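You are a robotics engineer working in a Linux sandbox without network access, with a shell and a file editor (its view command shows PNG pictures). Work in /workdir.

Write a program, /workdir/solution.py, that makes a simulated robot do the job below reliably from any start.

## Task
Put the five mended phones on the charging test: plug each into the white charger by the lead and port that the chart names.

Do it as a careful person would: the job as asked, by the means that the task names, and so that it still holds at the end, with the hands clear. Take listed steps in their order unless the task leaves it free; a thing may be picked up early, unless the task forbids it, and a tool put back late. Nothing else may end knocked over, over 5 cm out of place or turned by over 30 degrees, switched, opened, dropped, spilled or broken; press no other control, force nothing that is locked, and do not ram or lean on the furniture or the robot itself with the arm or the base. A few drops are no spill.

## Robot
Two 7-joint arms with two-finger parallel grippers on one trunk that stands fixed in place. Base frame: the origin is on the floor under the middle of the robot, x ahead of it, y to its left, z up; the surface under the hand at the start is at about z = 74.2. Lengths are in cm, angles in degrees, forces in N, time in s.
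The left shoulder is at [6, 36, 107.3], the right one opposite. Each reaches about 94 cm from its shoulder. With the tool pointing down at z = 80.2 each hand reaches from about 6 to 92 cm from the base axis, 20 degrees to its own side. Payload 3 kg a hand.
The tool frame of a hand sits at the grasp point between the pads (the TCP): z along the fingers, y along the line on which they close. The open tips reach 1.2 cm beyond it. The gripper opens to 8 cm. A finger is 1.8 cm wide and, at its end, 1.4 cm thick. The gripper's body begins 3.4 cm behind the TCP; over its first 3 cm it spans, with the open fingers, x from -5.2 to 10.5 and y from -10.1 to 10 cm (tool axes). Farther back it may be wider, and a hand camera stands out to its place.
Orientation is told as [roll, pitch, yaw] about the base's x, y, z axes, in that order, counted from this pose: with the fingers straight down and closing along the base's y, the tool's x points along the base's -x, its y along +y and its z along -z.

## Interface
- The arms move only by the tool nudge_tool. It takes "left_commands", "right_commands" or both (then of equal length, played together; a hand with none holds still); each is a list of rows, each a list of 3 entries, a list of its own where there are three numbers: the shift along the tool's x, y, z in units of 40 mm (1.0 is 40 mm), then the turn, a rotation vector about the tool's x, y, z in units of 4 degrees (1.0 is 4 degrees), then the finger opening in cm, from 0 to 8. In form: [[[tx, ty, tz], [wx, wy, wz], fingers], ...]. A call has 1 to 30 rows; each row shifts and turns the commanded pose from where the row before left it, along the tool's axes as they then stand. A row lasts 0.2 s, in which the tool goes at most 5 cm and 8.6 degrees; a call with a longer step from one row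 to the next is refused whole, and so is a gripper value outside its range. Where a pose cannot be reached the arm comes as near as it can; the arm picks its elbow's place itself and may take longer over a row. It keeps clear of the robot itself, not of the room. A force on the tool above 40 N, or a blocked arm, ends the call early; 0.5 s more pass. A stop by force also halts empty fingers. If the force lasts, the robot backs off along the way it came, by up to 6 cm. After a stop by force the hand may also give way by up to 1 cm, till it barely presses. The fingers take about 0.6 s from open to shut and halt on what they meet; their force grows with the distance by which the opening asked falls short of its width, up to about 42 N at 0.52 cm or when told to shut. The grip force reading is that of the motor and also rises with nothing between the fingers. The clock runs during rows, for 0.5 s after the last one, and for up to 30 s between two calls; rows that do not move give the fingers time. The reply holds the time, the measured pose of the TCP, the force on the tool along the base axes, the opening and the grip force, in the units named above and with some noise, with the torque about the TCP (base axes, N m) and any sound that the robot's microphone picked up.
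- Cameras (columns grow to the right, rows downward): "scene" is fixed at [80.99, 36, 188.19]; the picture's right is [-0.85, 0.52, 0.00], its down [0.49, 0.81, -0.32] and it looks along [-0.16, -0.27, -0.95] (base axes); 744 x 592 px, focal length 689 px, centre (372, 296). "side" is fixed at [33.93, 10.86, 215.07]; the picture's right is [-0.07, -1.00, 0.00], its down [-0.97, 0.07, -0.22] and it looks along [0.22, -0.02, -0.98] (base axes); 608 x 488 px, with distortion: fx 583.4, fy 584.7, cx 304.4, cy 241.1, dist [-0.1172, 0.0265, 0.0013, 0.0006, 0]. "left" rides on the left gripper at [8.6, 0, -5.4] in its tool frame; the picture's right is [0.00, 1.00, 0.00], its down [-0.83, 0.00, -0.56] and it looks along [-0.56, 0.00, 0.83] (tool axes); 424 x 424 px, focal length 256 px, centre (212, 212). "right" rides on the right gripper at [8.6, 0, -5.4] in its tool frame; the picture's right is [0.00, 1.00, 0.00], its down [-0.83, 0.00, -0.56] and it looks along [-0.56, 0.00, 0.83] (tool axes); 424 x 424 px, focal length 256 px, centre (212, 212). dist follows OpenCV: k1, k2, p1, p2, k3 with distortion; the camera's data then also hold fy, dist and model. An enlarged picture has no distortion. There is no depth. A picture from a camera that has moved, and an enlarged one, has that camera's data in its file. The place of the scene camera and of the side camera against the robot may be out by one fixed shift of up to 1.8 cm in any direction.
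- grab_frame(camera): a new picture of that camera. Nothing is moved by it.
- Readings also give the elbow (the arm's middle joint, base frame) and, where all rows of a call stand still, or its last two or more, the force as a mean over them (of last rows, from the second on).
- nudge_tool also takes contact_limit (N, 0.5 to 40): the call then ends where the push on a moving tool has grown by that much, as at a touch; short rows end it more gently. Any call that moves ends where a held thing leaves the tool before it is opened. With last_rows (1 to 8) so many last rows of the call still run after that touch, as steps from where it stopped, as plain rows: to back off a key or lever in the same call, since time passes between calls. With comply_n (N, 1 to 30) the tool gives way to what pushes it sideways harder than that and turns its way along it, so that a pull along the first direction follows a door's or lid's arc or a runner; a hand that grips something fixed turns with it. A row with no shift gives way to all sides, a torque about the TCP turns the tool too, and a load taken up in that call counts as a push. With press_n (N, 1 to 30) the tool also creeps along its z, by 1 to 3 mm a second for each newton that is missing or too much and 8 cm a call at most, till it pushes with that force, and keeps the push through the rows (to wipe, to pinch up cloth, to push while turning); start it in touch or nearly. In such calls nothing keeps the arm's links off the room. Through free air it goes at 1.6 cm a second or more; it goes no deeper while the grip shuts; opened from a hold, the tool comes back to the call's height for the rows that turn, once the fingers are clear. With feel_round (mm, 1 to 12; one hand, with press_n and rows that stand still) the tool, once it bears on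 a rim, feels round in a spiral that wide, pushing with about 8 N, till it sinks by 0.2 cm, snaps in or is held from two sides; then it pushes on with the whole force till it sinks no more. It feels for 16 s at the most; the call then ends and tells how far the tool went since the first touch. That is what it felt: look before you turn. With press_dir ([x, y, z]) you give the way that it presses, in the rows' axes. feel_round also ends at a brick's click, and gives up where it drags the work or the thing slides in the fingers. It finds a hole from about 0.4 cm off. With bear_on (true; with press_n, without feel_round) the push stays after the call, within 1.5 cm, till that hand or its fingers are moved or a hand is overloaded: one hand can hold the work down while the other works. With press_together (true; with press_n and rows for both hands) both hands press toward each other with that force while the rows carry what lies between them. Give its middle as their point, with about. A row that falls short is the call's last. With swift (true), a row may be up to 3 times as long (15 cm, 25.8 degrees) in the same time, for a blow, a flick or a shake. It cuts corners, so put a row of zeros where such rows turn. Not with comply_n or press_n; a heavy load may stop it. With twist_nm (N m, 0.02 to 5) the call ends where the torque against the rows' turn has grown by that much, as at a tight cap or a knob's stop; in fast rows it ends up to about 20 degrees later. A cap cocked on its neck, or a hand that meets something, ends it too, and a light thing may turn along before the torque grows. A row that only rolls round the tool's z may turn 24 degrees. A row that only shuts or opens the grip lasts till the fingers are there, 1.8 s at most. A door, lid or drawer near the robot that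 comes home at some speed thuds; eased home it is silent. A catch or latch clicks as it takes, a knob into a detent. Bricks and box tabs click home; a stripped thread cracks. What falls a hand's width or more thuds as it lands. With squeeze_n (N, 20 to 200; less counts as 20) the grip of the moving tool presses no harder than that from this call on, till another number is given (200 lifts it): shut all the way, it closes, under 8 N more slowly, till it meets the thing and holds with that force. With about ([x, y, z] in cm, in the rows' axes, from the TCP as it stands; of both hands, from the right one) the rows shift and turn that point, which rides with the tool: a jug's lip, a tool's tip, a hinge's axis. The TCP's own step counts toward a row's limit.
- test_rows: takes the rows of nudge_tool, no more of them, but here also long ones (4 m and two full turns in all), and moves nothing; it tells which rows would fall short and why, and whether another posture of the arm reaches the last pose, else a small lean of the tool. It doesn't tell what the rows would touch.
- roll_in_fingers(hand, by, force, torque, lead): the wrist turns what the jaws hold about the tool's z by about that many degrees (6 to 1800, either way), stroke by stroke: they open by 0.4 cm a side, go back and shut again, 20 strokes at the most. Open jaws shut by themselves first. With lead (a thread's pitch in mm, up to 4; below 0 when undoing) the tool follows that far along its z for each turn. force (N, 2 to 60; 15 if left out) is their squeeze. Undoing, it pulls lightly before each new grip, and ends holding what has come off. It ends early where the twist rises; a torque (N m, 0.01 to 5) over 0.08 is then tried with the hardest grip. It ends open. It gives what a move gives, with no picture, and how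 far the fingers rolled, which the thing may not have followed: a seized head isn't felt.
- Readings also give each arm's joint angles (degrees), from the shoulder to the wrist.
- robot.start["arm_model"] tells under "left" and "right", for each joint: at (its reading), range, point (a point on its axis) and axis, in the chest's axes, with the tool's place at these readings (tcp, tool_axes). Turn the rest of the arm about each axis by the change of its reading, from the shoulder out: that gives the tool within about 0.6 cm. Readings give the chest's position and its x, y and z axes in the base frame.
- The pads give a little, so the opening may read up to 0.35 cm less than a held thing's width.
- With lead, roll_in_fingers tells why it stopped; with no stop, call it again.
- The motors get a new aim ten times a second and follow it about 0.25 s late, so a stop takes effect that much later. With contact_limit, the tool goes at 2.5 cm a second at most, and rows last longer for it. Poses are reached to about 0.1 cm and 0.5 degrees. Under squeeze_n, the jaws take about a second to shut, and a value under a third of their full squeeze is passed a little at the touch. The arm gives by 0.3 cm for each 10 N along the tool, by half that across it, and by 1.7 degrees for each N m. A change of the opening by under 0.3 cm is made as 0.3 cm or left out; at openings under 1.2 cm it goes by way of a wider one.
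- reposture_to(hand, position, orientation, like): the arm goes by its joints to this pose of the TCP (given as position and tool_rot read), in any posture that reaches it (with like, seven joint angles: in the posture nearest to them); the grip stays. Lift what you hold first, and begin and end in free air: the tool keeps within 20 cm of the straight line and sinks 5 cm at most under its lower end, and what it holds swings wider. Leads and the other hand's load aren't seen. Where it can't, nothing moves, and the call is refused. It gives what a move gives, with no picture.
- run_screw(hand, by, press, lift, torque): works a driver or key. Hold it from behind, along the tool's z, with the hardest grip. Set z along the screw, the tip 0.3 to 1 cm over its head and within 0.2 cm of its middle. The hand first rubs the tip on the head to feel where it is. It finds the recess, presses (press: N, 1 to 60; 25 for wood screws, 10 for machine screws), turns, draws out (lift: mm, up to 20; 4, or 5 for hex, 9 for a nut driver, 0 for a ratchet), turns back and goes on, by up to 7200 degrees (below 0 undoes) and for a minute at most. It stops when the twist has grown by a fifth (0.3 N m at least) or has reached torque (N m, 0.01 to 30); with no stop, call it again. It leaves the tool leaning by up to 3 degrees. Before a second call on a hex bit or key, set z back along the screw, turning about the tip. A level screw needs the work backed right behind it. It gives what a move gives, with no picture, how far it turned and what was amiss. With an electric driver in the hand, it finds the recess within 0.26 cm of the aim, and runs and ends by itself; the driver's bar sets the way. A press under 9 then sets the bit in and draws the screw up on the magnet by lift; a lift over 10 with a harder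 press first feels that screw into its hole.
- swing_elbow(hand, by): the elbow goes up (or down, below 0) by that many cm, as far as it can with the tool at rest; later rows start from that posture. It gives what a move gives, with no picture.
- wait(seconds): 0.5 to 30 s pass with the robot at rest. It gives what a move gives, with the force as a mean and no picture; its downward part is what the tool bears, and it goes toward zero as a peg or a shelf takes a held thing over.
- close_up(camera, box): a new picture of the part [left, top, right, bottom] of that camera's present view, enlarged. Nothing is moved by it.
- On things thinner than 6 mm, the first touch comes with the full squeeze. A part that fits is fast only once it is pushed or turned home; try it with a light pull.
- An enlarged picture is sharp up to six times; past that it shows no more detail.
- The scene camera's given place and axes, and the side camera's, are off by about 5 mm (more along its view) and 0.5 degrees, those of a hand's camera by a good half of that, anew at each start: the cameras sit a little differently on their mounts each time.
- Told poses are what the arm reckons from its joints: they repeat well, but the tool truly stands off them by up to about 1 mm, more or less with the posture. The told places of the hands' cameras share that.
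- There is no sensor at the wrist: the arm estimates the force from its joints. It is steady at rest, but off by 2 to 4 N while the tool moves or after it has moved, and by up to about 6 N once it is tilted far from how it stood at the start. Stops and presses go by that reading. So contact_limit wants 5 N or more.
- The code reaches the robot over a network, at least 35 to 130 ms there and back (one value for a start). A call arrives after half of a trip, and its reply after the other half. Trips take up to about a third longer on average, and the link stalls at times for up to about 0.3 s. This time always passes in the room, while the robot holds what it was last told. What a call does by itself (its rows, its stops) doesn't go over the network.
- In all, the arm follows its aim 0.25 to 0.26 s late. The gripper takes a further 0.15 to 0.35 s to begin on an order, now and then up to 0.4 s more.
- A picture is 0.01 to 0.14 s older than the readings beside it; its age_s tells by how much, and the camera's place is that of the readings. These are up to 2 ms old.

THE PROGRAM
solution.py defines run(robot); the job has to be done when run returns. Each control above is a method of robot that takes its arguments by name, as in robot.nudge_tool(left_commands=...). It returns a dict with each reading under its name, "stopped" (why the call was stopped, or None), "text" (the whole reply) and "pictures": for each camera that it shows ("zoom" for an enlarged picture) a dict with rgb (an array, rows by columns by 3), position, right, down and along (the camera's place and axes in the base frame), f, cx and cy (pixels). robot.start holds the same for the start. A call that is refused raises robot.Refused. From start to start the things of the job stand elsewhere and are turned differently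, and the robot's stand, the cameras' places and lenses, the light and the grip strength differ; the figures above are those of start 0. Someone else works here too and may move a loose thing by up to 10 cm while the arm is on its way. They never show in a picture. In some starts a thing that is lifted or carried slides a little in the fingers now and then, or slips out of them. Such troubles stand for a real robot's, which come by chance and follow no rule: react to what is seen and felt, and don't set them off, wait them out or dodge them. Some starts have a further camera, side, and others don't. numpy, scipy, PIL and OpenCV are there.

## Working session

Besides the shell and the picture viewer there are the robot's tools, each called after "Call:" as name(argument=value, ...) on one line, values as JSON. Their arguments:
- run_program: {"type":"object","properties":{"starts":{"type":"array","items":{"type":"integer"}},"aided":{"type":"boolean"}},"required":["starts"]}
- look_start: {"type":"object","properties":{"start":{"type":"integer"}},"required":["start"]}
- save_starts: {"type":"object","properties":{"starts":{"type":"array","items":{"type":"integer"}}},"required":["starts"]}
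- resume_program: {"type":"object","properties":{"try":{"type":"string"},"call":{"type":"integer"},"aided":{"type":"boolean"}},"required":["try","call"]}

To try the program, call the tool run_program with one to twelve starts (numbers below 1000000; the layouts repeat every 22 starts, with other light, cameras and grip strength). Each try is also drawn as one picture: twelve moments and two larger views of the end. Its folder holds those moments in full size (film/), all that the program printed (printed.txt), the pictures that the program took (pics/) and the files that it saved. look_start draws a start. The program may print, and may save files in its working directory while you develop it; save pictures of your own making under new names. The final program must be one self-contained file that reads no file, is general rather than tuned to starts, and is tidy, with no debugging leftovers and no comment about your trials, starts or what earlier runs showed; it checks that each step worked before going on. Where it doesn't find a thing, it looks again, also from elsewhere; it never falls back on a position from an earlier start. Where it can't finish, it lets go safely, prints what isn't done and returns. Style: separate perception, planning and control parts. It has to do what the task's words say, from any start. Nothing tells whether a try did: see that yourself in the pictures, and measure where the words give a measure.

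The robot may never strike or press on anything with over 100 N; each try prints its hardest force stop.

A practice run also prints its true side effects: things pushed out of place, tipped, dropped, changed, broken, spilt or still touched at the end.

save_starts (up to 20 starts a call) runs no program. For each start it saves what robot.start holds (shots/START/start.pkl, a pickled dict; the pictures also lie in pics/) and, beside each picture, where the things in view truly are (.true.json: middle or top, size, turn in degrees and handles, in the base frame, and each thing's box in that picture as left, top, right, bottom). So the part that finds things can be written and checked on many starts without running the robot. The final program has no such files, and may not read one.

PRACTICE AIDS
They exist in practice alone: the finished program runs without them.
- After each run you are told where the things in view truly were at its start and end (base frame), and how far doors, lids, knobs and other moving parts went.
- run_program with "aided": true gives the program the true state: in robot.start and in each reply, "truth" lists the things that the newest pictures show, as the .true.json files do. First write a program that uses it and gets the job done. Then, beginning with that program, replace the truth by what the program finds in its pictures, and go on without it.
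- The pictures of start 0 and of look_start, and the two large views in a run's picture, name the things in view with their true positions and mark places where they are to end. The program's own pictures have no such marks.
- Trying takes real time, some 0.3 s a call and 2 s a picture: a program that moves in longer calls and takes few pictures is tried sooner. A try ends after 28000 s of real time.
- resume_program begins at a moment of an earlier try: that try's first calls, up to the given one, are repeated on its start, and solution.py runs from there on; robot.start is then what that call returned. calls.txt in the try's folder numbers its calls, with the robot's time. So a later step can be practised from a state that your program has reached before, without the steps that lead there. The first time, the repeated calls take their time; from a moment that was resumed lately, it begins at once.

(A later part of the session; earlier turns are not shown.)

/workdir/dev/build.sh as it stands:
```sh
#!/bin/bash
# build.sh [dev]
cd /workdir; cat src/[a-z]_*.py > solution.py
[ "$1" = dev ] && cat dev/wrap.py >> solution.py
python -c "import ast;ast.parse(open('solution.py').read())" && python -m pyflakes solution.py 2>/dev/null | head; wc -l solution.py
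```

```bash
cd /workdir; sed -n 346,660p src/f_plan.py
```

```text
        """
        if self.low:
            return [start.moved(up=SLIDE_HEIGHT), self.goal.moved(up=SLIDE_HEIGHT)]
        height = 6.5 + min(self.by_cord, 3) if self.goal else 9.0
        from_under_rack = np.clip(8 - station.local(start.position)[0], 0, 4)
        poses = [start.toward(station.heading, -from_under_rack).moved(up=height), *self.way]
        if self.goal:
            beyond = self.goal.toward(self.goal.yaw - self.grip.turn, min(self.by_cord, 8))
            poses.append(beyond.moved(up=2 + 1.5 * self.by_cord if self.way else height))
        elif self.kind is SMALL:
            aside = np.mean([station.local(place)[1] for place in (self.lead.port(SMALL, station), self.xy)])
            poses.append(Pose(lift(station.place(15, 0.7 * aside), MAT_Z + 16), GRASP_PITCH, station.heading))
        return poses

    def course(self, station):
        """All that the hand goes through, from the grasp to above where it lets go."""
        end = self.goal or seated_grasp(self.kind, self.lead.port(self.kind, station), station.heading)
        return [self.grasp, *self.route(self.grasp, station), end, end.at(CLEAR_Z)]


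def cheapest(steps):
    return min(filter(None, steps), key=lambda step: step.cost, default=None)


class Planner:
    """Chooses the next step, and steers round what has gone wrong before.

    Leads that lie on top, or before the charger, come first. A finished lead hangs in a loop
    that a hand could catch in, so all small plugs are laid clear of the loops before the first.
    """

    EASY = 8.0
    HOPELESS = 99.0

    def __init__(self, reach):
        self.reach = reach
        self.tried, self.failed, self.upended = [], [], []

    def choose(self, scene, station, leads, kind, busy_hand):
        """The best step for the loose plugs of one kind, or None."""
        self.scene, self.station, self.leads, self.busy_hand = scene, station, leads, busy_hand
        self.boxes = obstacles(station, leads)
        self.loops = loop_boxes(station, [lead for lead in leads if SMALL in lead.plugged])
        loose = [lead for lead in leads if kind not in lead.plugged]
        self.curls = {lead: self.curl(lead, kind) for lead in loose}
        direct = {lead: self.plug_ins(lead, kind) for lead in loose}
        astray = [lead for lead in loose if not any(self.is_in_place(step) for step in direct[lead])]
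        steps = []
        for lead in loose:
            rank, burden = self.rank(lead, kind), scene.burden(lead, kind)
            if lead in astray or cheapest(direct[lead]).cost > self.EASY:
                steps += [step.dearer(rank + 5 * burden) for step in self.shifts(lead, kind)]
            too_soon = any(other is not lead for other in astray)
            extra = rank + 5 * burden if kind is LARGE else 18 * burden + 35 * too_soon
            steps += [step.dearer(extra) for step in direct[lead]]
        return cheapest(map(self.with_lane, steps))

    def curl(self, lead, kind):
        """The way that a cord bends by itself, 1 for left and -1 for right.

        Laid against that way, it twists and tips its small plug up. So a free lead that does
        not show its bend plainly gets 0: it is laid straight, and finds its own side.
        """
        bend = self.scene.bend(lead, kind)
        if lead.plugged:
            return np.sign(bend + 40 * lead.curl(self.station)) or 1
        return np.sign(bend) * (abs(bend) > 80)

    def note(self, step, badly_placed):
        self.tried.append((step.lead, step.kind, step.goal is None))
        if badly_placed:
            self.failed.append(step.xy)
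        elif step.goal and self.is_kinked(step.lead, step.kind):
            self.upended.append((step.lead, step.goal.position[:2]))

    def unkinking(self, step):
        """The step that lays a plug, found on its edge, far off, where its cord takes another shape; or None."""
        self.upended.append((step.lead, step.xy))
        return self.with_goal(replace(step, way=()), *self.spots(step.lead, step.kind))

    def is_kinked(self, lead, kind):
        """Whether a plug that was felt to be on its edge looks so still; its cord is then taken at the kink."""
        plug = self.scene.plugs.get((lead, kind))
        return (plug is None or plug.on_edge) and any(owner is lead for owner, _ in self.upended)

    def is_in_place(self, step):
        return step.kind is LARGE or self.beyond_loops(step.xy) > 0

    def beyond_loops(self, xy):
        out, aside = np.moveaxis(self.station.local(xy), -1, 0)
        return np.hypot(out - 5, 0.85 * aside) - 17.5

    def rank(self, lead, kind):
        """What it costs to leave the leads before the charger lying, and to take this one."""
        away = distances(self.station.place(15.0, 0.0), self.scene.cords[lead, kind][:, :2])
        return 18 * ramp(away, 3, 16) if kind is LARGE else 0

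    def priced(self, step):
        tries = self.tried.count((step.lead, step.kind, step.goal is None))
        failures = sum(np.linalg.norm(xy - step.xy) < (3.0 if step.by_cord else 1.5) for xy in self.failed)
        in_loop = not hand_fits(self.station, self.loops, step.grasp)
        swap = step.hand != self.busy_hand
        return step.dearer(3 * tries + 18 * failures + in_loop * (10 if step.goal else 3) + 0.4 * swap)

    def seated(self, lead, kind):
        return seated_grasp(kind, lead.port(kind, self.station), self.station.heading)

    def kinks(self, lead, hand, start, end, turn=0.0):
        """Whether the wrist must turn a small plug the wrong way round, which leaves a kink in its cord."""
        most = self.station.heading + turn - 90 * self.curls[lead]
        natural = wrap(end.yaw - most) - wrap(start.yaw - most)
        return np.abs(self.reach.yaw(hand, end) - self.reach.yaw(hand, start) - natural) > 180

    def plugging_hands(self, lead, kind):
        margins = {hand: self.reach.margin(hand, self.seated(lead, kind)) for hand in HANDS}
        return [hand for hand in HANDS if margins[hand] >= min(2.5, max(margins.values()))]

    def allowed(self, hand, pose):
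        return (min(self.reach.margin(hand, pose), self.reach.margin(hand, pose.moved(up=8))) > 1
                and hand_fits(self.station, self.boxes, pose))

    def plug_grasps(self, lead, kind, hands, grips):
        plug = self.scene.plugs.get((lead, kind))
        if plug is None:
            return []
        room = finger_room(self.scene, lead, from_large(kind, 0), plug.xy, plug.heading, kind.width, kind.width + 0.8)
        cost = crowding(room) + 10 * ramp(plug.score, 0.7, 0.5) + 30 * self.is_kinked(lead, kind)
        steps = [Step(cost, lead, kind, hand, grip, plug.xy, plug.heading) for hand, grip in product(hands, grips)]
        return [step for step in steps if self.allowed(step.hand, step.grasp)]

    def cord_grasps(self, lead, kind):
        cord, steps = self.scene.cords[lead, kind], []
        best = self.scene.kink(lead, kind) if self.is_kinked(lead, kind) else 0
        for index in range(2, len(cord) - 2, 2):
            piece, xy, length = cord[index - 2:index + 3], cord[index, :2], cord[index, 4]
            if 1.9 < length < 22 and piece[:, 3].min() > 0.25:
                heading = heading_of(heading_vector(piece[:, 2]).sum(axis=0))
                room = finger_room(self.scene, lead, from_large(kind, length), xy, heading, CORD_THICKNESS, CORD_OPENING)
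                at_mat_edge = -1.5 < self.station.local(xy)[0] - MAT_EDGE < 2.3
                cost = 2 + 0.7 * abs(length - best) + crowding(room) + 10 * at_mat_edge
                steps += [Step(cost, lead, kind, hand, grip, xy, heading, length)
                          for hand, grip in product(HANDS, CARRYING_GRIPS)]
        return [step for step in steps if self.allowed(step.hand, step.grasp)]

    def plug_ins(self, lead, kind):
        steps = self.plug_grasps(lead, kind, self.plugging_hands(lead, kind), [plugging_grip(kind)])
        seated = self.seated(lead, kind)
        return [self.priced(step).dearer(4 * (kind is SMALL and self.kinks(lead, step.hand, step.grasp, seated)))
                for step in steps]

    def shifts(self, lead, kind):
        spots, cost = self.spots(lead, kind)
        steps = self.plug_grasps(lead, kind, HANDS, CARRYING_GRIPS) + self.cord_grasps(lead, kind)
        shifts = [self.with_goal(step, spots, cost) for step in steps]
        if not lead.plugged and (lead, kind) in self.scene.plugs and (lead, kind, False) not in self.tried:
            slides, cost = self.slides(lead)
            shifts += [self.with_slide(step, slides, cost) for step in steps if step.by_cord < 8]
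        return [self.priced(step) for step in shifts if step]

    def spot_cost(self, lead, kind, xy, heading):
        """How poor each place and heading would be for taking that plug up again."""
        body = placed(grid(span(2, 1), np.zeros(1)), xy, heading)
        twin = self.scene.plugs.get((lead, SMALL)) if kind is LARGE else None
        around = [self.scene.others(lead), *(twin.ahead(distance) for distance in span(3, 1) if twin)]
        room = distances(body, np.vstack(around)).min(axis=1)
        grasp, seated = plugging_grip(kind).pose(xy, heading), self.seated(lead, kind)
        awkward = np.min([6 * ramp(self.reach.margin(hand, grasp), 8, 2)
                          + 4 * (kind is SMALL) * self.kinks(lead, hand, grasp, seated)
                          for hand in self.plugging_hands(lead, kind)], axis=0)
        out, aside = self.station.local(xy).T
        cost = 14 * ramp(room, 3.4, 0.8) + 4 * ramp(room, 7, 3.4) + awkward
        if kind is SMALL:
            phone = self.station.local(lead.port(SMALL, self.station))[1]
            cost += 12 * ramp(self.beyond_loops(xy), 5, 1) + 0.15 * np.abs(aside - 1.4 * phone)
        return cost + self.HOPELESS * ((out > 38) | (out < 11) | (np.abs(aside) > 31))

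    def covering(self, lead, *corners):
        """How much it would hinder if this lead's cord lay along each line through the corners."""
        line = np.concatenate([np.linspace(a, b, 12, axis=1) for a, b in zip(corners, corners[1:])], axis=1)
        plugs = [plug.xy for (owner, _), plug in self.scene.plugs.items() if owner is not lead]
        waiting = [self.scene.clutter[other] for other in self.leads if other is not lead and not other.plugged]
        passing, crossing = (distances(line, np.vstack([np.empty((0, 2)), *points])).min(axis=1)
                             for points in (plugs, waiting))
        return 9 * ramp(passing, 5, 2) + 3 * ramp(crossing, 2.5, 1)

    def lanes(self, lead, tail, inward, legs):
        """The ways that a cord could lie with its own bend, from where it leaves its large plug.

        Gives the heading toward that plug and the place of the bend, the heading toward the bend
        and the place of the small plug, and how much each way hinders.
        """
        swing, bend, leg = grid(span(70, 7), np.arange(20.0, 131, 10), legs).T
        first = inward + swing
        second = first + self.curls[lead] * bend
        apex = tail - leg[:, None] * heading_vector(first)
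        spot = apex - (leg[:, None] + 2) * heading_vector(second)
        cost = self.covering(lead, np.broadcast_to(tail, apex.shape), apex, spot)
        cost += np.abs(swing) / 25 + np.abs(bend - 85) / 25 + (max(legs) - leg) / 2
        return first, apex, second, spot, cost + self.HOPELESS * (self.station.local(spot)[:, 0] > 42)

    def spots(self, lead, kind):
        """Rows of (x, y, heading) where a plug could be laid, and how poor each is."""
        station, scene = self.station, self.scene
        if kind is LARGE:
            out, aside, turn = grid(np.arange(14.0, 38, 1.5), span(30, 1.5), span(80, 40)).T
            xy, heading = station.place(out, aside), station.heading + turn
            cost = 0.3 * np.abs(out - 15) + 0.05 * np.abs(aside) + np.abs(turn) / 30
        else:
            legs = CORD_LENGTH / 2 - np.array([1, 3, 6])
            _, _, heading, xy, cost = self.lanes(lead, lead.anchor(LARGE, station)[:2], station.heading, legs)
            heading = heading + 180
        cost += self.spot_cost(lead, kind, xy, heading)
        if (lead, kind) in scene.plugs:
            cost += 6 * ramp(np.linalg.norm(xy - scene.plugs[lead, kind].xy, axis=1), 4, 2)
        for owner, place in self.upended:
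            cost += 20 * (owner is lead) * ramp(np.linalg.norm(xy - place, axis=1), 16, 4)
        return np.column_stack([xy, heading]), cost

    def slides(self, lead):
        """Rows of (x, y, turn) that a free lead's large plug could be slid by, and how poor each is.

        It keeps away from the far half of its own cord, so that the lead opens out and stays flat.
        """
        plug, cord = self.scene.plugs[lead, LARGE], self.scene.cords[lead, LARGE]
        slides = grid(span(16.5, 1.5), span(16.5, 1.5), span(60, 30))
        length = np.linalg.norm(slides[:, :2], axis=1)
        places = plug.xy + np.linspace(0.3, 1, 6)[:, None, None] * slides[:, :2]
        swept = placed(grid(np.arange(-6.0, 2.1), np.zeros(1)), places, plug.heading + slides[:, 2])
        own, others = (distances(swept, points).min(axis=2)
                       for points in (cord[cord[:, 4] > 19, :2], self.scene.others(lead)))
        cost = self.spot_cost(lead, LARGE, places[-1], plug.heading + slides[:, 2])
        cost += 0.2 * np.abs(length - 8) + np.abs(slides[:, 2]) / 30 + 5 * ramp(others.min(axis=0), 1.5, 0.5)
        return slides, cost + self.HOPELESS * ((own.min(axis=0) < 2.5) | (own[-1] < 6) | (length > 17) | (length < 4))

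    def with_slide(self, step, slides, cost):
        """The step that slides a plug to where it can be taken for plugging in; or None."""
        lead, plug = step.lead, self.scene.plugs[step.lead, LARGE]
        xy, heading = plug.xy + slides[:, :2], plug.heading + slides[:, 2]
        cost = cost + self.HOPELESS * (self.station.local(xy)[:, 0] < 13 + 0.5 * step.by_cord)
        for index in np.argsort(cost)[:min(np.sum(cost < self.HOPELESS), 40)]:
            place = placed((step.xy - plug.xy)[None], xy[index], slides[index, 2])[0]
            goal = step.grip.pose(place, step.heading + slides[index, 2])
            grasp = plugging_grip(LARGE).pose(xy[index], heading[index])
            if (all(self.allowed(step.hand, pose) for pose in self.reach.path(step.hand, [step.grasp, goal], 5.0))
                    and any(self.allowed(hand, grasp) for hand in self.plugging_hands(lead, LARGE))):
                return step.dearer(self.EASY + cost[index] + step.grip.turn / 360, goal=goal, low=True)
        return None

    def with_goal(self, step, spots, cost):
        """The step that lays what is grasped down so that the plug comes to the best spot.

        A free lead that cannot be lifted till it hangs is dragged far, which draws its ends apart.
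        """
        kind, heading = step.kind, spots[:, 2]
        behind = step.by_cord + STRAIN_RELIEF + kind.length / 2 if step.by_cord else 0
        xy = spots[:, :2] - behind * heading_vector(heading)
        goals = step.grip.pose(xy, heading)
        turn = np.abs(self.reach.yaw(step.hand, goals) - self.reach.yaw(step.hand, step.grasp))
        cost = cost + 0.006 * turn + 6 * (turn > 200) + step.grip.turn / 360
        cost += self.HOPELESS * ((self.reach.margin(step.hand, goals) < 3) | (self.station.local(xy)[:, 0] > 40))
        if kind is SMALL:
            cost += self.HOPELESS * self.kinks(step.lead, step.hand, step.grasp, goals, step.grip.turn)
        if other_end(kind) in step.lead.plugged:
            bend = xy - (3 if step.by_cord else 5) * heading_vector(heading)
            stretch = np.linalg.norm(bend - step.lead.anchor(other_end(kind), self.station)[:2], axis=1)
            cost += self.HOPELESS * (stretch + step.by_cord > CORD_LENGTH - 5.5)
        elif not step.can_hang:
            cost += 12 * ramp(np.linalg.norm(xy - step.xy, axis=1), CORD_LENGTH, CORD_LENGTH - 8)
        for index in np.argsort(cost)[:min(np.sum(cost < self.HOPELESS), 40)]:
            goal = step.grip.pose(xy[index], heading[index])
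            if hand_fits(self.station, self.boxes + self.loops, goal):
                return step.dearer(self.EASY + cost[index], goal=goal)
        return None

    def with_lane(self, step):
        """The step with a way down that lays the hanging lead out, its small plug in the open.

        A cord spins in the fingers, and rolls its plug over unless it leaves them the way that it bends.
        """
        lead, turn = step.lead, step.grip.turn
        if lead.plugged or step.low:
            return step
        dragged = step.dearer(15)
        if not step.can_hang:
            return dragged
        end = step.goal or self.seated(lead, LARGE).moved(-STAGE)
        tail = end.toward(end.yaw - turn, -2.6 + STAGE * (step.goal is None)).position[:2]
        inward, apex, landing, spot, cost = self.lanes(lead, tail, end.yaw - turn, [CORD_LENGTH / 2])
        cost += self.spot_cost(lead, SMALL, spot, landing + 180) * (0.3 if step.goal else 1)
        cost += 16 * bool(step.by_cord) * ramp(self.curls[lead] * wrap(inward + turn - end.yaw), 14, 0)
        top = Pose(lift(spot + 3.5 * heading_vector(landing), HANGING_Z + 1.5), end.pitch, landing + turn)
        middle = Pose(lift(apex, (HANGING_Z + end.position[2]) / 2), end.pitch, (landing + inward) / 2 + turn)
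        for pose in (top.moved(up=4), top, middle):
            unwound = np.abs(self.reach.yaw(step.hand, pose) - self.reach.yaw(step.hand, end)) > 180
            cost += self.HOPELESS * (unwound | (self.reach.margin(step.hand, pose) < 1.5))
        best = np.argmin(cost)
        if cost[best] >= self.HOPELESS:
            return dragged
        top, middle = (Pose(pose.position[best], pose.pitch, pose.yaw[best]) for pose in (top, middle))
        lifted = step.route(step.grasp, self.station)[0]
        rises = [lifted.at(top.position[2] + 4 - short) for short in (0, 7, 14, 21)]
        rise = next((pose for pose in rises if self.reach.margin(step.hand, pose) > 1.5), lifted)
        extra = 0.5 * min(cost[best], 28) + 0.2 * (top.position[2] + 4 - rise.position[2])
        return step.dearer(extra, way=(rise, top.moved(up=4), top, middle))
```

```bash
cd /workdir; sed -n 1,300p src/g_control.py
```

```text
# =========================================================================== control

class Arms:
    """Moves the hands; one works while the other rests.

    Each move ends a little off its aim, by chance. scatter is the part of the last miss that is
    put down to this, and that the next move therefore does not make up for.
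    """

    def __init__(self, robot):
        self.robot, self.state = robot, robot.start
        self.reach = Reach(robot.start)
        self.fingers = {hand: 8.0 for hand in HANDS}
        self.hand = HANDS[0]
        self.heard = set()
        self.scatter = np.zeros(3)

    def reading(self, name):
        return self.state[f"{self.hand}_{name}"]

    def pose(self):
        pitch, roll, yaw = Rotation.from_euler("xyz", self.reading("tool_rot"), True).as_euler("yxz", True)
        return Pose(np.array(self.reading("position"), float), pitch, yaw, roll)

    def still(self, count):
        return [[[0, 0, 0], [0, 0, 0], self.fingers[self.hand]]] * count

    def rows(self, targets, stride):
        """Rows that lead from the present pose through the targets, a stride at a time."""
        start = self.pose().shifted(-self.scatter)
        path = [start, *self.reach.path(self.hand, [start, *targets], stride)]
        rows = []
        for before, after in zip(path, path[1:]):
            shift = (after.position - before.position) @ before.axes
            turn = Rotation.from_matrix(before.axes.T @ after.axes).as_rotvec(degrees=True)
            rows.append([(shift / 4).tolist(), (turn / 4).tolist(), self.fingers[self.hand]])
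        return rows

    def play(self, rows, **options):
        """Play rows on the working hand; gives why they were stopped, or None."""
        self.scatter = np.zeros(3)
        for first in range(0, len(rows), 30):
            self.state = self.robot.nudge_tool(**{f"{self.hand}_commands": rows[first:first + 30]}, **options)
            self.heard.update(*(re.findall(r"\w+", line) for line in re.findall("heard:.*", self.state["text"])))
            if self.state["stopped"]:
                return self.state["stopped"]
        return None

    def reposture(self, target, onward):
        """Go to a pose by the joints, in the best posture for what follows; gives whether that could be done."""
        posture = self.reach.best_posture(self.hand, self.reading("joint angles"), [target, *onward])
        turn = Rotation.from_euler("yxz", [target.pitch, target.roll, target.yaw], True).as_euler("xyz", True)
        try:
            self.state = self.robot.reposture_to(hand=self.hand, position=target.position.tolist(),
                                                 orientation=turn.tolist(), like=posture.tolist())
        except self.robot.Refused:
            return False
        self.scatter = np.zeros(3)
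        return True

    def foresee(self, targets):
        """The postures that the arm would pass on its way through the targets."""
        return self.reach.trail(self.hand, self.reading("joint angles"), [self.pose(), *targets])

    def meets_wall(self, targets):
        trail = self.foresee(targets)
        return self.reach.wall_room(self.hand, trail)[0] < min(self.reach.wall_room(self.hand, trail[:1])[0] - 0.3, 0)

    def go(self, *targets, stride=4.0, **options):
        if self.meets_wall(targets) and self.pose().position[2] > CLEAR_Z - 5:
            self.reposture(self.pose(), targets)
        if self.meets_wall(targets):
            raise Trouble("the elbow would meet the wall")
        stopped = self.play(self.rows(targets, stride) + self.still(1), **options)
        if stopped:
            raise Trouble(f"a move was stopped: {stopped}")
        miss = self.pose().position - targets[-1].position
        if np.linalg.norm(miss) > 0.7 or abs(wrap(self.pose().yaw - targets[-1].yaw)) > 4:
            raise Trouble("the hand fell short of a pose")
        self.scatter = np.clip(0.65 * miss, -0.06, 0.06)

    def ease_to(self, target, stride, force):
        """Go toward a pose, but not against more than that force; gives whether nothing stopped it."""
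        return not self.play(self.rows([target], stride) + self.still(1), contact_limit=force)

    def travel(self, target, onward=()):
        """Go to a pose above everything on the table, in a posture that suits the poses to follow."""
        way = [pose.at(max(pose.position[2], TRAVEL_Z)) for pose in (self.pose(), target)]
        if self.is_resting() or self.reach.strain(self.hand, self.foresee([*way, target, *onward]))[0] > 0:
            self.swing_to(target.at(max(target.position[2], CLEAR_Z)), [target, *onward])
            way = []
        self.go(*way, target)

    def swing_to(self, target, onward=()):
        """Go to a high pose by the joints if the arm can."""
        if self.pose().position[2] < CLEAR_Z - 0.5:
            self.go(self.pose().at(CLEAR_Z))
        if not self.reposture(target, onward):
            self.go(target)

    def is_resting(self):
        return np.linalg.norm(self.pose().position - REST[self.hand].position) < 1

    def rest(self):
        if not self.is_resting():
            self.swing_to(REST[self.hand])

    def use(self, hand):
        if hand != self.hand:
            self.rest()
            self.hand = hand

    def grip(self, opening):
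        """Open or shut the fingers at rest; gives the opening that they come to."""
        self.fingers[self.hand] = opening
        self.play(self.still(4))
        return self.reading("opening")

    def sink(self, target):
        """Go gently down to a pose; gives how far above it the hand was held up."""
        for _ in range(3):
            before = self.pose().position[2]
            if self.ease_to(target, 0.09, 7) or not target.position[2] + 0.1 < self.pose().position[2] < before - 0.08:
                break
        return self.pose().position[2] - target.position[2]

    def push(self, target, force):
        """Go slowly toward a pose till that force is met, and ease off; gives how far short it stays."""
        stride = max(np.linalg.norm(target.position - self.pose().position) / 28, 0.06)
        if self.ease_to(target, stride, force):
            strain = (self.pose().position - target.position) @ self.pose().axes
            self.play([[(strain / 4).tolist(), [0, 0, 0], self.fingers[self.hand]], *self.still(1)])
        return (target.position - self.pose().position)[:2] @ heading_vector(target.yaw)


class Eyes:
    """Takes pictures with the working hand's camera, corrected for its mount and its colour cast."""

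    def __init__(self, arms):
        self.arms, self.robot = arms, arms.robot
        self.lenses = {hand: View.of(arms.robot.start["pictures"][hand]) for hand in HANDS}
        self.places = {hand: CAMERA_PLACE for hand in HANDS}
        self.whites = {hand: np.ones(3) for hand in HANDS}

    def take(self, box=None):
        hand = self.arms.hand
        if box is None:
            view = View.of(self.robot.grab_frame(camera=hand)["pictures"][hand])
        else:
            view = View.of(self.robot.close_up(camera=hand, box=[int(edge) for edge in box])["pictures"]["zoom"])
        position = self.arms.pose().position + self.places[hand] @ CAMERA_AXES.T @ view.axes
        return replace(view, rgb=(view.rgb / self.whites[hand]).astype(np.float32), position=position)

    def calibrate(self, opening):
        hand, size = self.arms.hand, len(self.lenses[self.arms.hand].rgb)
        self.whites[hand] = self.whites[hand] * white_of(self.take().rgb)
        self.places[hand] = find_camera_place(self.take(np.array([1, 2, 3, 4]) * size / 4), opening)

    def detailed(self, parts):
        """The whole view, put together from parts by parts enlarged pictures."""
        whole = self.take()
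        side = -(-len(whole.rgb) // parts)
        starts = np.round(np.linspace(0, len(whole.rgb) - side, parts))
        return View.joined(whole, [self.take([x, y, x + side, y + side]) for y, x in grid(starts, starts)])

    def close(self, point, radius):
        """An enlarged picture of what lies within a radius of a point."""
        pose, lens = self.arms.pose(), self.lenses[self.arms.hand]
        local = (point - pose.position) @ pose.axes
        middle = in_tool_frame(lens, self.places[self.arms.hand]).pixels(local)
        half = int(np.clip(radius * lens.focal / np.linalg.norm(local - CAMERA_PLACE), 36, 200))
        x, y = np.clip(middle, half, len(lens.rgb) - half).astype(int)
        return self.take([x - half, y - half, x + half, y + half])

    def held(self, kind):
        """An enlarged picture of the plug between the fingers, in the tool's frame."""
        pose = self.arms.pose()
        view = self.close(pose.position + pose.axes @ usual_middle(kind), 1.9)
        return in_tool_frame(view, self.places[self.arms.hand])


def first_that_works(attempt, options):
    """The result of the first option that gives no trouble."""
    trouble = Trouble("there is no way to try")
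    for option in options:
        try:
            return attempt(option)
        except Trouble as error:
            trouble = error
    raise trouble


class Job:
    """The whole job, step by step."""

    ROUNDS = 60
    SNAG = 8.0
    LOOSE = 0.3
    AIMS = (((0, 0), (0, 0.14), (-0.13, -0.07), (0.13, -0.07)),
            ((0, 0), (0, -0.14), (-0.13, 0.07), (0.13, 0.07)),
            ((0, 0), (-0.2, 0), (0.2, 0), (0, 0.24)))

    def __init__(self, robot):
        self.arms = Arms(robot)
        self.eyes = Eyes(self.arms)
        self.reach = self.arms.reach
        self.planner = Planner(self.reach)
        self.station, self.leads = None, []
        self.trail = []
        self.port_missed = False

    # Looking round

    def look_from(self, pose, parts, fingers):
        self.arms.use(self.reach.best_hand(pose, self.arms.hand))
        self.arms.swing_to(pose)
        self.arms.grip(fingers)
        return self.eyes.detailed(parts)

    def over_station(self, out, aside, height, pitch):
        return Pose(lift(self.station.place(out, aside), MAT_Z + height), pitch, self.station.heading)

    def calibrate(self, hand):
        def attempt(option):
            opening, pitch = option
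            self.arms.travel(replace(READY[hand], pitch=pitch))
            self.eyes.calibrate(self.arms.grip(opening))

        self.arms.use(hand)
        first_that_works(attempt, [(3.6, 10.0), (2.4, 25.0), (3.0, -10.0)])

    def find_phones(self):
        places = [(52, 6, 112), (45, 0, 112), (58, 12, 110), (50, -10, 114), (50, 22, 114), (38, 6, 116)]
        poses = [Pose(np.array(place, float), -5.0, 0.0) for place in places]
        return first_that_works(lambda pose: find_station(self.look_from(pose, 2, 8.0)), poses)

    def read_orders(self):
        def attempt(places):
            near, far = (self.over_station(*place) for place in places)
            glyphs, sockets = find_charger_numbers(self.look_from(near, 2, 8.0), self.station)
            return match_chart(read_chart(self.look_from(far, 2, 8.0)), self.station, glyphs, sockets)

        charger = [(12, 0, 22, 0), (15, 4, 26, 0), (10, -4, 20, -5)]
        chart = [(15, 0, 30, -35), (13, 6, 30, -38), (13, -6, 30, -38), (20, 0, 34, -32)]
        return first_that_works(attempt, zip(charger * 4, chart * 3))

    def next_step(self, kind):
        """Look the table over, from elsewhere too while a plug is missing, and choose a step."""
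        options = []
        for out, aside in ((19.5, 0), (21, 17), (21, -17), (33, 0)):
            view = self.look_from(self.over_station(out, aside, 37, 22), 3, 0.0)
            scene = Scene(view, self.station, self.leads)
            step = self.planner.choose(scene, self.station, self.leads, kind, self.arms.hand)
            missing = sum(kind not in lead.plugged and (lead, kind) not in scene.plugs for lead in self.leads)
            if step and not missing:
                return step
            options.append(step and step.dearer(30 * missing))
        return cheapest(options)

    # Taking and laying down

    def aim(self, step):
        """Look closely at what is to be grasped, and give the pose that grasps it."""
        hovers = [replace(step.grasp.moved(2, up=10), pitch=0.0), step.grasp.moved(up=10)]
        hover = next((pose for pose in hovers if self.reach.margin(step.hand, pose) > 1), hovers[-1])
        self.arms.travel(hover, step.course(self.station))
        tinted = Tinted(self.eyes.close(lift(step.xy, MAT_Z + 0.4), 4.5), step.lead.colour)
        if step.by_cord:
            xy, heading, score = fit_cord(tinted, step.xy, step.heading)
        else:
            plug = fit_loose_plug(tinted, step.kind, step.xy, step.heading)
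            xy, heading, score = plug.xy, plug.heading, plug.score
        if score < 0.4:
            raise Trouble("the lead is not where it was seen")
        return step.grip.pose(xy, heading)

    def take(self, step):
        arms = self.arms
        arms.use(step.hand)
        arms.fingers[step.hand] = CORD_OPENING if step.by_cord else step.kind.width + 0.8
        grasp = grounded(self.station, self.aim(step), arms.fingers[step.hand])
        arms.go(grasp.at(TRAVEL_Z - 1), grasp.moved(up=3))
        arms.go(grasp.moved(up=0.9), stride=0.7, contact_limit=10)
        if arms.sink(grasp.moved(up=0.03 if step.by_cord else 0.07)) > 0.17:
            raise Trouble("something lies under the fingers")
        arms.grip(0.0)

    def is_on_edge(self, step):
        return not step.by_cord and -0.25 < self.arms.reading("opening") - step.kind.height < 0.15

    def check_hold(self, step):
        """A plug that is only to be laid elsewhere may be held by its flat sides too."""
        least, most = (step.kind.height if step.goal else step.kind.width) - 0.3, step.kind.width + 0.1
        if step.by_cord:
            least, most = 0.05, CORD_THICKNESS - 0.02
        if not least < self.arms.reading("opening") < most:
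            raise Trouble(f"the fingers do not hold the lead properly: {self.arms.reading('opening')} cm")

    def carry(self, step, pose):
        """Take what is held to a pose, minding for snags."""
```

```bash
cd /workdir; sed -n 301,600p src/g_control.py; cat dev/wrap.py
```

```text
        self.arms.go(pose, stride=0.9, contact_limit=self.SNAG)
        self.check_hold(step)

    def haul(self, step):
        """Lift what was taken and bring it along the step's route, remembering the way back."""
        self.check_hold(step)
        self.trail = [self.arms.pose()]
        for pose in step.route(self.trail[0], self.station):
            self.carry(step, pose)
            self.trail.append(pose)

    def lay_down(self, pose):
        """Put down what is held. A cord is let go from higher up, or it might spring up onto a pad."""
        self.arms.ease_to(pose.moved(up=0.6), 0.5, self.SNAG)
        self.arms.ease_to(pose.moved(up=0.12), 0.12, self.SNAG)
        if self.arms.reading("opening") < CORD_THICKNESS:
            self.arms.ease_to(pose.moved(up=3.5), 1.0, self.SNAG)
        self.release(0.9, widest_opening(self.station, self.leads, pose))

    def release(self, rise, wide=4.4):
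        """Open a little, rise clear, and open wide so that no cord stays on top of a pad."""
        arms, self.trail = self.arms, []
        arms.grip(max(arms.reading("opening") + 0.75, CORD_OPENING))
        up, right = rise * heading_vector(arms.pose().roll)
        arms.ease_to(arms.pose().moved(0, -right, up), 1.0, 15)
        arms.grip(wide)

    # Plugging in

    def find_port(self, step):
        """See the port from beside it and from the stage before it, and the plug on the way there."""
        kind, heading = step.kind, self.station.heading
        near = step.lead.port(kind, self.station)
        inward = -1 if self.station.local(near)[1] > 0 else 1

        def stage(port):
            return seated_grasp(kind, port, heading).moved(-STAGE)

        def attempt(side):
            self.carry(step, stage(near).moved(*side))
            beside, port = self.eyes.close(near, 3.0), near
            self.carry(step, stage(near).moved(-2, up=3))
            from_above = self.eyes.held(kind)
            for _ in range(2):
                self.carry(step, stage(port))
                before, (port, score) = port, fit_port([self.eyes.close(port, 2.2), beside], kind, near, heading)
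                if abs(self.station.local(port)[1] - self.station.local(before)[1]) < 0.2:
                    break
            self.port_missed = score < 0.6
            if self.port_missed:
                raise Trouble("the port does not show")
            return port, [from_above, self.eyes.held(kind)]

        return first_that_works(attempt, [(2, 6.5 * inward, 4), (2, 3.5 * inward, 7), (0, -6 * inward, 4)])

    def find_hold(self, kind, views, least_fit):
        """How the plug sits in the fingers; None if that can't be made out."""
        middle, (pitch, roll), score = fit_held_plug(views, kind, usual_middle(kind), tool_axes(GRASP_PITCH, 0.0))
        return Hold(kind, middle, GRASP_PITCH + pitch, roll) if score > least_fit else None

    def views_over_mat(self, step):
        """Pictures of the held plug with the hand tipped down, so that other things are behind it."""
        stage, views = self.arms.pose(), []
        for back, pitch in ((2, 12.0), (4, 16.0)):
            self.carry(step, replace(stage.moved(-back, up=3), pitch=pitch))
            views.append(self.eyes.held(step.kind))
        self.carry(step, stage)
        return views

    def sight(self, kind, port):
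        """The place of a port as it shows from just before it, over the held plug; None if it is hidden."""
        seen, score = fit_port([self.eyes.close(port, 2.0)], kind, port, self.station.heading)
        return seen if score > 0.6 and np.linalg.norm(seen - port) < 0.45 else None

    def seat(self, kind, seated, aims):
        """Push the plug straight at the port, and at places just round it; gives whether it got in."""
        arms, overrun = self.arms, 1.2
        arms.heard.discard("snap")
        for left, up in aims:
            aim = seated.moved(0, left, up)
            arms.go(aim.moved(-kind.metal - 0.5), stride=0.5)
            depth = kind.metal + overrun - arms.push(aim.moved(overrun), kind.push)
            if "snap" not in arms.heard and 0.15 < depth < 0.33:
                depth += 1.5 - arms.push(arms.pose().moved(1.5), kind.push + 3)
            if "snap" in arms.heard or depth >= 0.33:
                return True
            arms.go(arms.pose().moved(-max(depth, 0) - 0.5), stride=0.3)
        return False

    def straighten(self, kind):
        """Turn the hand about the tip of a plug that is in the mouth of its port, till the plug lies level."""
        hold = self.find_hold(kind, [self.eyes.held(kind)], 0.75)
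        if hold and not hold.is_askew:
            start, heading = self.arms.pose(), self.station.heading
            self.arms.ease_to(hold.pointing(hold.tip(start), heading), 0.1, 12)

    def drive_home(self, force):
        """Push a plug that is in its port on, till it goes no farther."""
        for _ in range(4):
            if self.arms.push(self.arms.pose().moved(1.5), force) > 1.4:
                return

    def sticks(self, lead, port):
        """Whether a small plug that has not snapped is in its port: its phone then follows it, and is pushed back."""
        self.arms.go(self.arms.pose().moved(-STANDOFF), stride=0.3)
        colour = self.station.phones[lead.phone].colour
        follows = covers_port(self.eyes.close(port, 2.0), colour, port, self.station.heading)
        if follows:
            self.drive_home(SMALL.push)
        return follows

    def insert(self, step, aims):
        """One go at the port; gives the port's place if the plug is in it."""
        arms, kind = self.arms, step.kind
        port, views = self.find_port(step)
        hold = self.find_hold(kind, views, 0.6) or self.find_hold(kind, self.views_over_mat(step), 0.5)
        if hold is None or hold.is_askew:
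            raise Trouble("the plug does not sit well in the fingers")
        seated = hold.pointing(port, self.station.heading).moved(kind.metal, up=0.03)
        near = seated.moved(-STANDOFF)
        arms.go(arms.pose().moved(up=1.0), near.moved(up=1.0), near, stride=1.0)
        seen = self.sight(kind, port)
        if seen is not None:
            port, seated = seen, seated.shifted(seen - port)
        if self.seat(kind, seated, aims):
            if "snap" not in arms.heard:
                self.check_hold(step)
                self.straighten(kind)
            self.drive_home(kind.push)
            if kind is SMALL and self.station.local(port)[0] > 0.4:
                port = lift(self.station.place(-0.2, self.station.local(port)[1]), port[2])
                self.station.phones[step.lead.phone].front = port[:2]
            if "snap" in arms.heard or kind is SMALL and self.sticks(step.lead, port):
                return port
        self.check_hold(step)
        arms.go(near, near.moved(-2.0, up=2), stride=0.5)
        return None

    def plug_in(self, step):
        for aims in self.AIMS:
            port = self.insert(step, aims)
            if port is not None:
                step.lead.plugged[step.kind] = port
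                self.release(3.0)
                if "snap" not in self.arms.heard:
                    self.check_plug(step.lead, step.kind, -np.inf)
                return
        raise Trouble("the plug does not go in")

    def push_home(self, lead, plug):
        """Grasp a plug that stands out of its port and push it the rest of the way."""
        arms, kind = self.arms, plug.kind
        grasp = plug_grasp(kind, lift(plug.xy, lead.plugged[kind][2]), self.station.heading)
        arms.use(self.reach.best_hand(grasp, arms.hand))
        arms.fingers[arms.hand] = kind.width + 0.65
        arms.travel(grasp.moved(up=3))
        arms.go(grasp, stride=0.4, contact_limit=8)
        if abs(arms.grip(0.0) - kind.width) < 0.3:
            self.straighten(kind)
            self.drive_home(kind.push + 3)
        else:
            del lead.plugged[kind]
        self.release(3.0)

    def inspect(self, lead, kind):
        """The plug at a port and how far it stands out, seen from the side; or None."""
        port, heading = lead.plugged[kind], self.station.heading
        middle = port - lift(heading_vector(heading), 0) * kind.length / 2
        hand = self.reach.best_hand(seated_grasp(kind, port, heading), self.arms.hand)
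        side = -1 if hand == "left" else 1
        self.arms.use(hand)
        self.arms.fingers[hand] = 4.0
        for turn, pitch, ahead in ((90, -5, 2), (60, -15, 2), (30, -15, 1), (0, -15, 0), (0, -15, -3)):
            pose = Pose(middle, pitch, heading + side * turn).moved(ahead, up=11)
            if self.reach.margin(hand, pose) > 1:
                self.arms.travel(pose)
                seen = find_gap(self.eyes.close(middle, 5.0), self.station, lead, kind)
                if seen:
                    return seen
        return None

    def check_plug(self, lead, kind, allowed):
        """Look at a plug in its port, and push it home if it stands out too far; gives whether all was well."""
        seen = self.inspect(lead, kind)
        if seen is None:
            del lead.plugged[kind]
        elif seen[1] > allowed:
            self.push_home(lead, seen[0])
        return seen is not None and seen[1] <= allowed

    def check_plugs(self, kind):
        leads = [lead for lead in self.leads if kind in lead.plugged]
        leads.sort(key=lambda lead: -self.station.local(lead.plugged[kind])[1])
        return all([self.check_plug(lead, kind, self.LOOSE) for lead in leads])

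    # The order of the work

    def carry_out(self, step):
        try:
            self.take(step)
            if self.is_on_edge(step):
                step = self.planner.unkinking(step) or step
            self.haul(step)
            if step.goal:
                self.lay_down(step.goal)
            else:
                self.plug_in(step)
        except Trouble:
            slipped = bool(self.trail) and self.arms.reading("opening") < 0.05
            self.planner.note(step, badly_placed=not slipped)
            raise
        self.planner.note(step, badly_placed=False)

    def let_go(self):
        """Take whatever is still held back the way it came, put it down, and lift the hand."""
        arms = self.arms
        if self.trail and arms.reading("opening") > 0.05:
            place = self.trail[0]
            for pose in reversed(self.trail[1:]):
                if not any(arms.ease_to(pose, 0.9, self.SNAG) for _ in range(2)):
                    place = arms.pose().at(place.position[2])
                    break
            arms.ease_to(place.moved(up=1.0), 0.7, self.SNAG)
            self.lay_down(place)
        elif self.trail or arms.pose().position[2] < TRAVEL_Z - 1:
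            self.release(0.9)
        if arms.pose().position[2] < TRAVEL_Z:
            arms.play(arms.rows([arms.pose().at(TRAVEL_Z)], 1.0))

    def loose_ends(self):
        return [(lead, kind) for kind in KINDS for lead in self.leads if kind not in lead.plugged]

    def work(self):
        """Gives whether all ten plugs were seen to be home at the end."""
        for hand in HANDS:
            self.calibrate(hand)
        self.station = self.find_phones()
        self.reach.wall = self.station.place(0.0, LEFT_WALL)[1]
        self.leads = self.read_orders()
        charger_checked, idle = False, 0
        for _ in range(self.ROUNDS):
            loose = self.loose_ends()
            try:
                if "pop" in self.arms.heard:
                    self.arms.heard.remove("pop")
                    for kind in KINDS:
                        self.check_plugs(kind)
                    continue
                if self.port_missed:
                    self.port_missed = False
                    self.station.phones = self.find_phones().phones
                if not loose:
                    if self.check_plugs(SMALL) and self.check_plugs(LARGE):
                        return True
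                    continue
                step = self.next_step(loose[0][1])
                idle = 0 if step else idle + 1
                if step and step.kind is SMALL and not step.goal and not charger_checked:
                    charger_checked = True
                    if not self.check_plugs(LARGE):
                        continue
                if step:
                    self.carry_out(step)
                elif idle == 2:
                    break
            except Trouble as trouble:
                print(f"Trying again: {trouble}")
                self.let_go()
        return False


def run(robot):
    job = Job(robot)
    try:
        done = job.work()
    except (Trouble, robot.Refused) as trouble:
        print(f"Stopped: {trouble}")
        done = False
        job.let_go()
    try:
        job.arms.rest()
    except Trouble as trouble:
        print(f"The hand did not get to its rest: {trouble}")
    if done:
        print("All five phones are plugged in as the chart says.")
    for lead, kind in job.loose_ends():
        print(f"Not done: the {kind.name} plug of the lead for phone {lead.phone + 1} from the left.")
    if not done and not job.loose_ends():
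        print("Not done: the plugs were not all seen to be home.")


# ---- dev wrapper
import pickle as _pk, time as _tm, traceback as _tb
_LOG=open('log.txt','w'); _N=[0]; _T={}; _JOB=[None]; _CALL=[0]; _ELB=[99]
_NAMES={'green':131,'red':1,'yellow':49,'blue':-137}
def _nm(c):
    c=chroma(c)
    return 'white' if abs(c)<.2 else min(_NAMES,key=lambda n:abs(wrap(np.degrees(np.angle(c))-_NAMES[n])))
def _log(*a):
    j=_JOB[0]; _LOG.write(f"[{_CALL[0]} {j.arms.state['t'] if j else 0:.0f}s] "+' '.join(str(np.round(x,2).tolist()) if isinstance(x,(np.ndarray,np.floating,float)) else str(x) for x in a)+'\n'); _LOG.flush()
def _pack(v):
    k=max(float(v.rgb.max()),1e-3)
    return dict(png=cv2.imencode('.png',np.round(np.clip(v.rgb/k,0,1)*255).astype(np.uint8),[cv2.IMWRITE_PNG_COMPRESSION,1])[1],k=k,position=v.position,axes=v.axes,focal=v.focal,centre=v.centre)
def _dump(tag,views,**k):
    _N[0]+=1; j=_JOB[0]
    st=j.station and dict(origin=j.station.origin,heading=j.station.heading,phones=[(p.front,p.colour) for p in j.station.phones])
    _pk.dump(dict(k,views=[_pack(v) for v in views],truth=dict(_T),station=st,hand=j.arms.hand,state={a:b for a,b in j.arms.state.items() if a not in('pictures','truth')},call=_CALL[0],
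        leads=[(l.colour,l.phone,l.socket,{q.name:p for q,p in l.plugged.items()}) for l in j.leads]),open(f'd{_N[0]:03d}_{tag}.pkl','wb'))
    return f'd{_N[0]:03d}'
def _true(name,kind,near=0):
    for n,t in _T.items():
        if name in n and 'plug' in n and ('large' in n)==(kind is LARGE) and t['_call']>=_CALL[0]-1:
            h=t['yaw']+90
            if near is not None and abs(wrap(h-near))>100: h+=180
            return np.array(t['centre'])-lift(kind.metal/2*heading_vector(h),0),h,t['tilt']
class _Robot:
    def __init__(s,r): s.r=r; s.start=r.start; s.Refused=r.Refused
    def __getattr__(s,n):
        f=getattr(s.r,n)
        def g(**k):
            r=f(**k); _CALL[0]+=1
            for t in r.get('truth') or []: _T[t['name']]=dict(t,_call=_CALL[0])
            if _JOB[0] and 'left_elbow' in r: _ELB[0]=min(_ELB[0],_JOB[0].reach.wall-r['left_elbow'][1]) if _JOB[0].station else 99
            if n=='nudge_tool':
                h=_JOB[0].arms.hand
                ex=[l[:230] for l in r['text'].split('\n') if not l.startswith(('left_','right_','t:','chest')) and 'joints allow' not in l and l.strip() and not l.startswith(('stops so far','hardest press'))]
                ex=[l.replace('the commanded pose is now the measured one','').replace("the commanded pose now lies on the row's line, as far along as the tool got",'').replace('the force on the tool changed by as much as was asked','contact').replace('it sank and bears again, or is held from two sides','sank').replace('tool went since the first touch','went') for l in ex]
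                if k.get('contact_limit')==7 and len(ex)==1 and 'contact' in ex[0]: ex=[]
                o={a:b for a,b in k.items() if 'commands' not in a and a!='press_dir'}
                if k.get('contact_limit',0)>15: ex=[l for l in ex if 'contact' not in l and l!='heard: snap']
                if ex: _log('   .',h[0],o,r[h+'_position'],r[h+'_tool_rot'],'F',r[h+'_force'],r[h+'_opening'],ex)
            return r
        return g
_T0=Tinted.__init__
def _ti(s,view,colour): _T0(s,view,colour); s.name=_nm(colour); s.colour=colour
Tinted.__init__=_ti
_S0=Scene.__init__
def _sc(s,view,station,leads):
    t=_tm.process_time(); _S0(s,view,station,leads)
    o=[]
    for l in leads:
        for k in KINDS:
            if k in l.plugged: continue
            p=s.plugs.get((l,k)); tr=[t for n,t in _T.items() if _nm(l.colour) in n and 'plug' in n and ('large' in n)==(k is LARGE) and t['_call']>=_CALL[0]-10]
            e=''
            if p and tr:
                d=np.linalg.norm(p.ahead(k.metal/2)-tr[0]['centre'][:2]); a=abs(wrap(2*(p.heading-tr[0]['yaw']-90)))/2
                if d>.7 or a>10: e=f' !ERR {d:.1f} {a:.0f}'
            if not p and tr: e=f" !true {station.local(tr[0]['centre']).round(1)} z{tr[0]['centre'][2]} t{tr[0]['tilt']}"
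            o.append(f"{_nm(l.colour)[0]}{k.name[0].upper()}"+(f"({station.local(p.xy)[0]:.0f},{station.local(p.xy)[1]:.0f},{p.heading:.0f}|{p.score:.2f})" if p else '(-)')+e)
    _log('SCENE',_dump('scene',[view]),' '.join(o),f'cpu{_tm.process_time()-t:.1f}')
Scene.__init__=_sc
_C0=Job.carry_out; _STEP=[None]
def _co(s,step):
    _STEP[0]=step
    _log('STEP',_nm(step.lead.colour),step.kind.name,step.hand,'cost',float(step.cost),'cord',step.by_cord,'at',s.station.local(step.xy),'pitch/turn/head',step.grip.pitch,step.grip.turn,round(wrap(step.heading)),'goal',step.goal and (s.station.local(step.goal.position).round(1).tolist(),round(wrap(step.goal.yaw-step.grip.turn))),'way'+' LOW'*step.low,[(s.station.local(p.position).round().tolist(),round(wrap(p.yaw-step.grip.turn))) for p in step.way[2:]],*([round(step.way[0].position[2])] if step.way and step.way[0].position[2]<114 else []))
    try: _C0(s,step)
    except Trouble as e: _log('TROUBLE',e); raise
Job.carry_out=_co
_A0=Job.aim
def _aim(s,step):
    c0=s.eyes.close; V=[]
    s.eyes.close=lambda *a:(V.append(c0(*a)),V[-1])[1]
    try: g=_A0(s,step)
    finally:
        del s.eyes.close
        if V: d=_dump('aim',V,colour=step.lead.colour,kind=step.kind.name,xy=step.xy,heading=step.heading,by_cord=step.by_cord)
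    t=_true(_nm(step.lead.colour),step.kind,step.heading)
    if t and not step.by_cord:
        t=(t[0],t[1],t[2]); q=step.grip.pose(t[0][:2],t[1]); _log('  aim',d,'err',((g.position-q.position)@tool_axes(0,t[1]+180))[:2],round(wrap(g.yaw-t[1])),'z',t[0][2],'tilt',t[2])
    else: _log('  aim',d)
    return g
Job.aim=_aim
_D0=Arms.sink
def _td(s,pose):
    r=_D0(s,pose)
    if abs(r)>.06: _log('  sink',float(r))
    return r
Arms.sink=_td
_TO=Planner.unkinking
def _to(s,step):
    r=_TO(s,step); _log('STEP UNKINK',r and (s.station.local(r.goal.position).round(1).tolist(),round(wrap(r.goal.yaw-r.grip.turn)),round(float(r.cost-step.cost),1))); return r
Planner.unkinking=_to
_RP=Arms.reposture
def _rp(s,target,onward):
    p=s.pose(); want=s.reach.best_posture(s.hand,s.reading('joint angles'),[target,*onward]); r=_RP(s,target,onward); q=np.array(s.reading('joint angles')); t=s.foresee(list(onward))
    ex=[l[:150] for l in s.state['text'].split('\n') if 'leant' in l or 'heard' in l]; st=float(s.reach.strain(s.hand,t)[0])
    if not r or np.linalg.norm(p.position-target.position)<.1 or np.abs(q-want).max()>8 or st>3 or ex or s.state['stopped']: _log('  swing',r,s.hand,target.position.round(),round(target.yaw),q.round(),'off',round(np.abs(q-want).max()),'strain',st,'room',float(s.reach.wall_room(s.hand,t)[0]),ex,s.state['stopped'] or '')
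    return r
Arms.reposture=_rp
_G0=Arms.grip
def _gr(s,o):
    r=_G0(s,o)
    if o==0 and s.pose().position[2]<90: _log('  grip',r,s.reading('grip_force'))
    return r
Arms.grip=_gr
_P0=fit_port
def fit_port(views,kind,near,heading):
    r=_P0(views,kind,near,heading); _log('  port',_dump('port',views,kind=kind.name,near=near,heading=heading),r[0],'moved' if len(views)>1 else 'sight',r[0]-near,'score',round(float(r[1]),2)); return r
_H0=fit_held_plug
def fit_held_plug(views,kind,usual,level):
    r=_H0(views,kind,usual,level); st=_STEP[0]; t=_true(_nm(st.lead.colour),kind); p=_JOB[0].arms.pose()
    _log('  held',_dump('held',views,colour=st.lead.colour,kind=kind.name),((r[0]-usual)@level.T)[::2],'up',r[1][0],'roll',r[1][1],'score',float(r[2]),*(('true',(t[0]-p.position-p.axes@usual)[::2],'up',t[2]-90) if t else ())); return r
_F0=find_gap
def find_gap(view,station,lead,kind):
    r=_F0(view,station,lead,kind); t=_true(_nm(lead.colour),kind)
    _log('  gap',_dump('gap',[view],colour=lead.colour,kind=kind.name),_nm(lead.colour),kind.name,r and (round(float(r[1]),2),round(r[0].score,2)),*(('true',t[0]+[kind.length/2,0,0],'port',lead.plugged[kind]) if t else ())); return r
_J0=Job.__init__
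def _ji(s,robot): _J0(s,robot); _JOB[0]=s
Job.__init__=_ji
_R0=Job.read_orders
def _ro(s):
    s.leads=_R0(s); _log('ORDERS',s.station.origin,s.station.heading,s.station.local([p.front for p in s.station.phones])[:,0],[(_nm(l.colour),int(l.phone),s.station.local(l.socket).round(1).tolist()) for l in s.leads],'cam',[((s.eyes.places[h]-CAMERA_PLACE)@CAMERA_AXES.T).round(2).tolist() for h in HANDS]); return s.leads
Job.read_orders=_ro
_S1=Job.seat
_PU=Arms.push; _PS=[]
def _pu(s,target,force):
    r=_PU(s,target,force); _PS.append(f"{r:.2f}"+'s'*('snap' in s.heard)+'~'*(not s.state['stopped'])); return r
Arms.push=_pu
_DH=Job.drive_home
def _dh(s,force):
    _PS.clear(); _DH(s,force); _log('  home',' '.join(_PS),s.arms.pose().position)
Job.drive_home=_dh
def _se(s,kind,seated,aims):
    _PS.clear(); r=_S1(s,kind,seated,aims); _log('  seat',r,'off',s.arms.pose().position-seated.position,'pushes',' '.join(_PS)); return r
Job.seat=_se
_SK=Job.sticks
def _sk(s,lead,port):
    r=_SK(s,lead,port); _log('STEP STICKS',r); return r
Job.sticks=_sk
_L0=Job.let_go
_TR=[0]
def _lg(s):
    _L0(s); _TR[0]+=1
    if _TR[0]==9: _log('DEV ABORT'); raise Trouble('dev abort')
Job.let_go=_lg
_PH=Job.push_home
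def _ph(s,lead,plug): _log('PUSH_HOME',_nm(lead.colour),plug.kind.name); _STEP[0]=Step(0,lead,*[None]*5); _PH(s,lead,plug)
Job.push_home=_ph
Job.ROUNDS=34
_run0=run
def run(robot):
    t=_tm.time()
    try: _run0(_Robot(robot))
    except Exception:
        _log('CRASH',_tb.format_exc()); print(_tb.format_exc()[-700:])
    _log('END real',round(_tm.time()-t),'cpu',round(_tm.process_time()),'elbow',round(_ELB[0],1))
```

```bash
cd /workdir; dev/build.sh dev; rm -rf runs/*/pics; du -sh runs; df -h . | tail -1
```

```text
2314 solution.py
5.6G	runs
/dev/vda        252G  7.3G   74G   9% /
```

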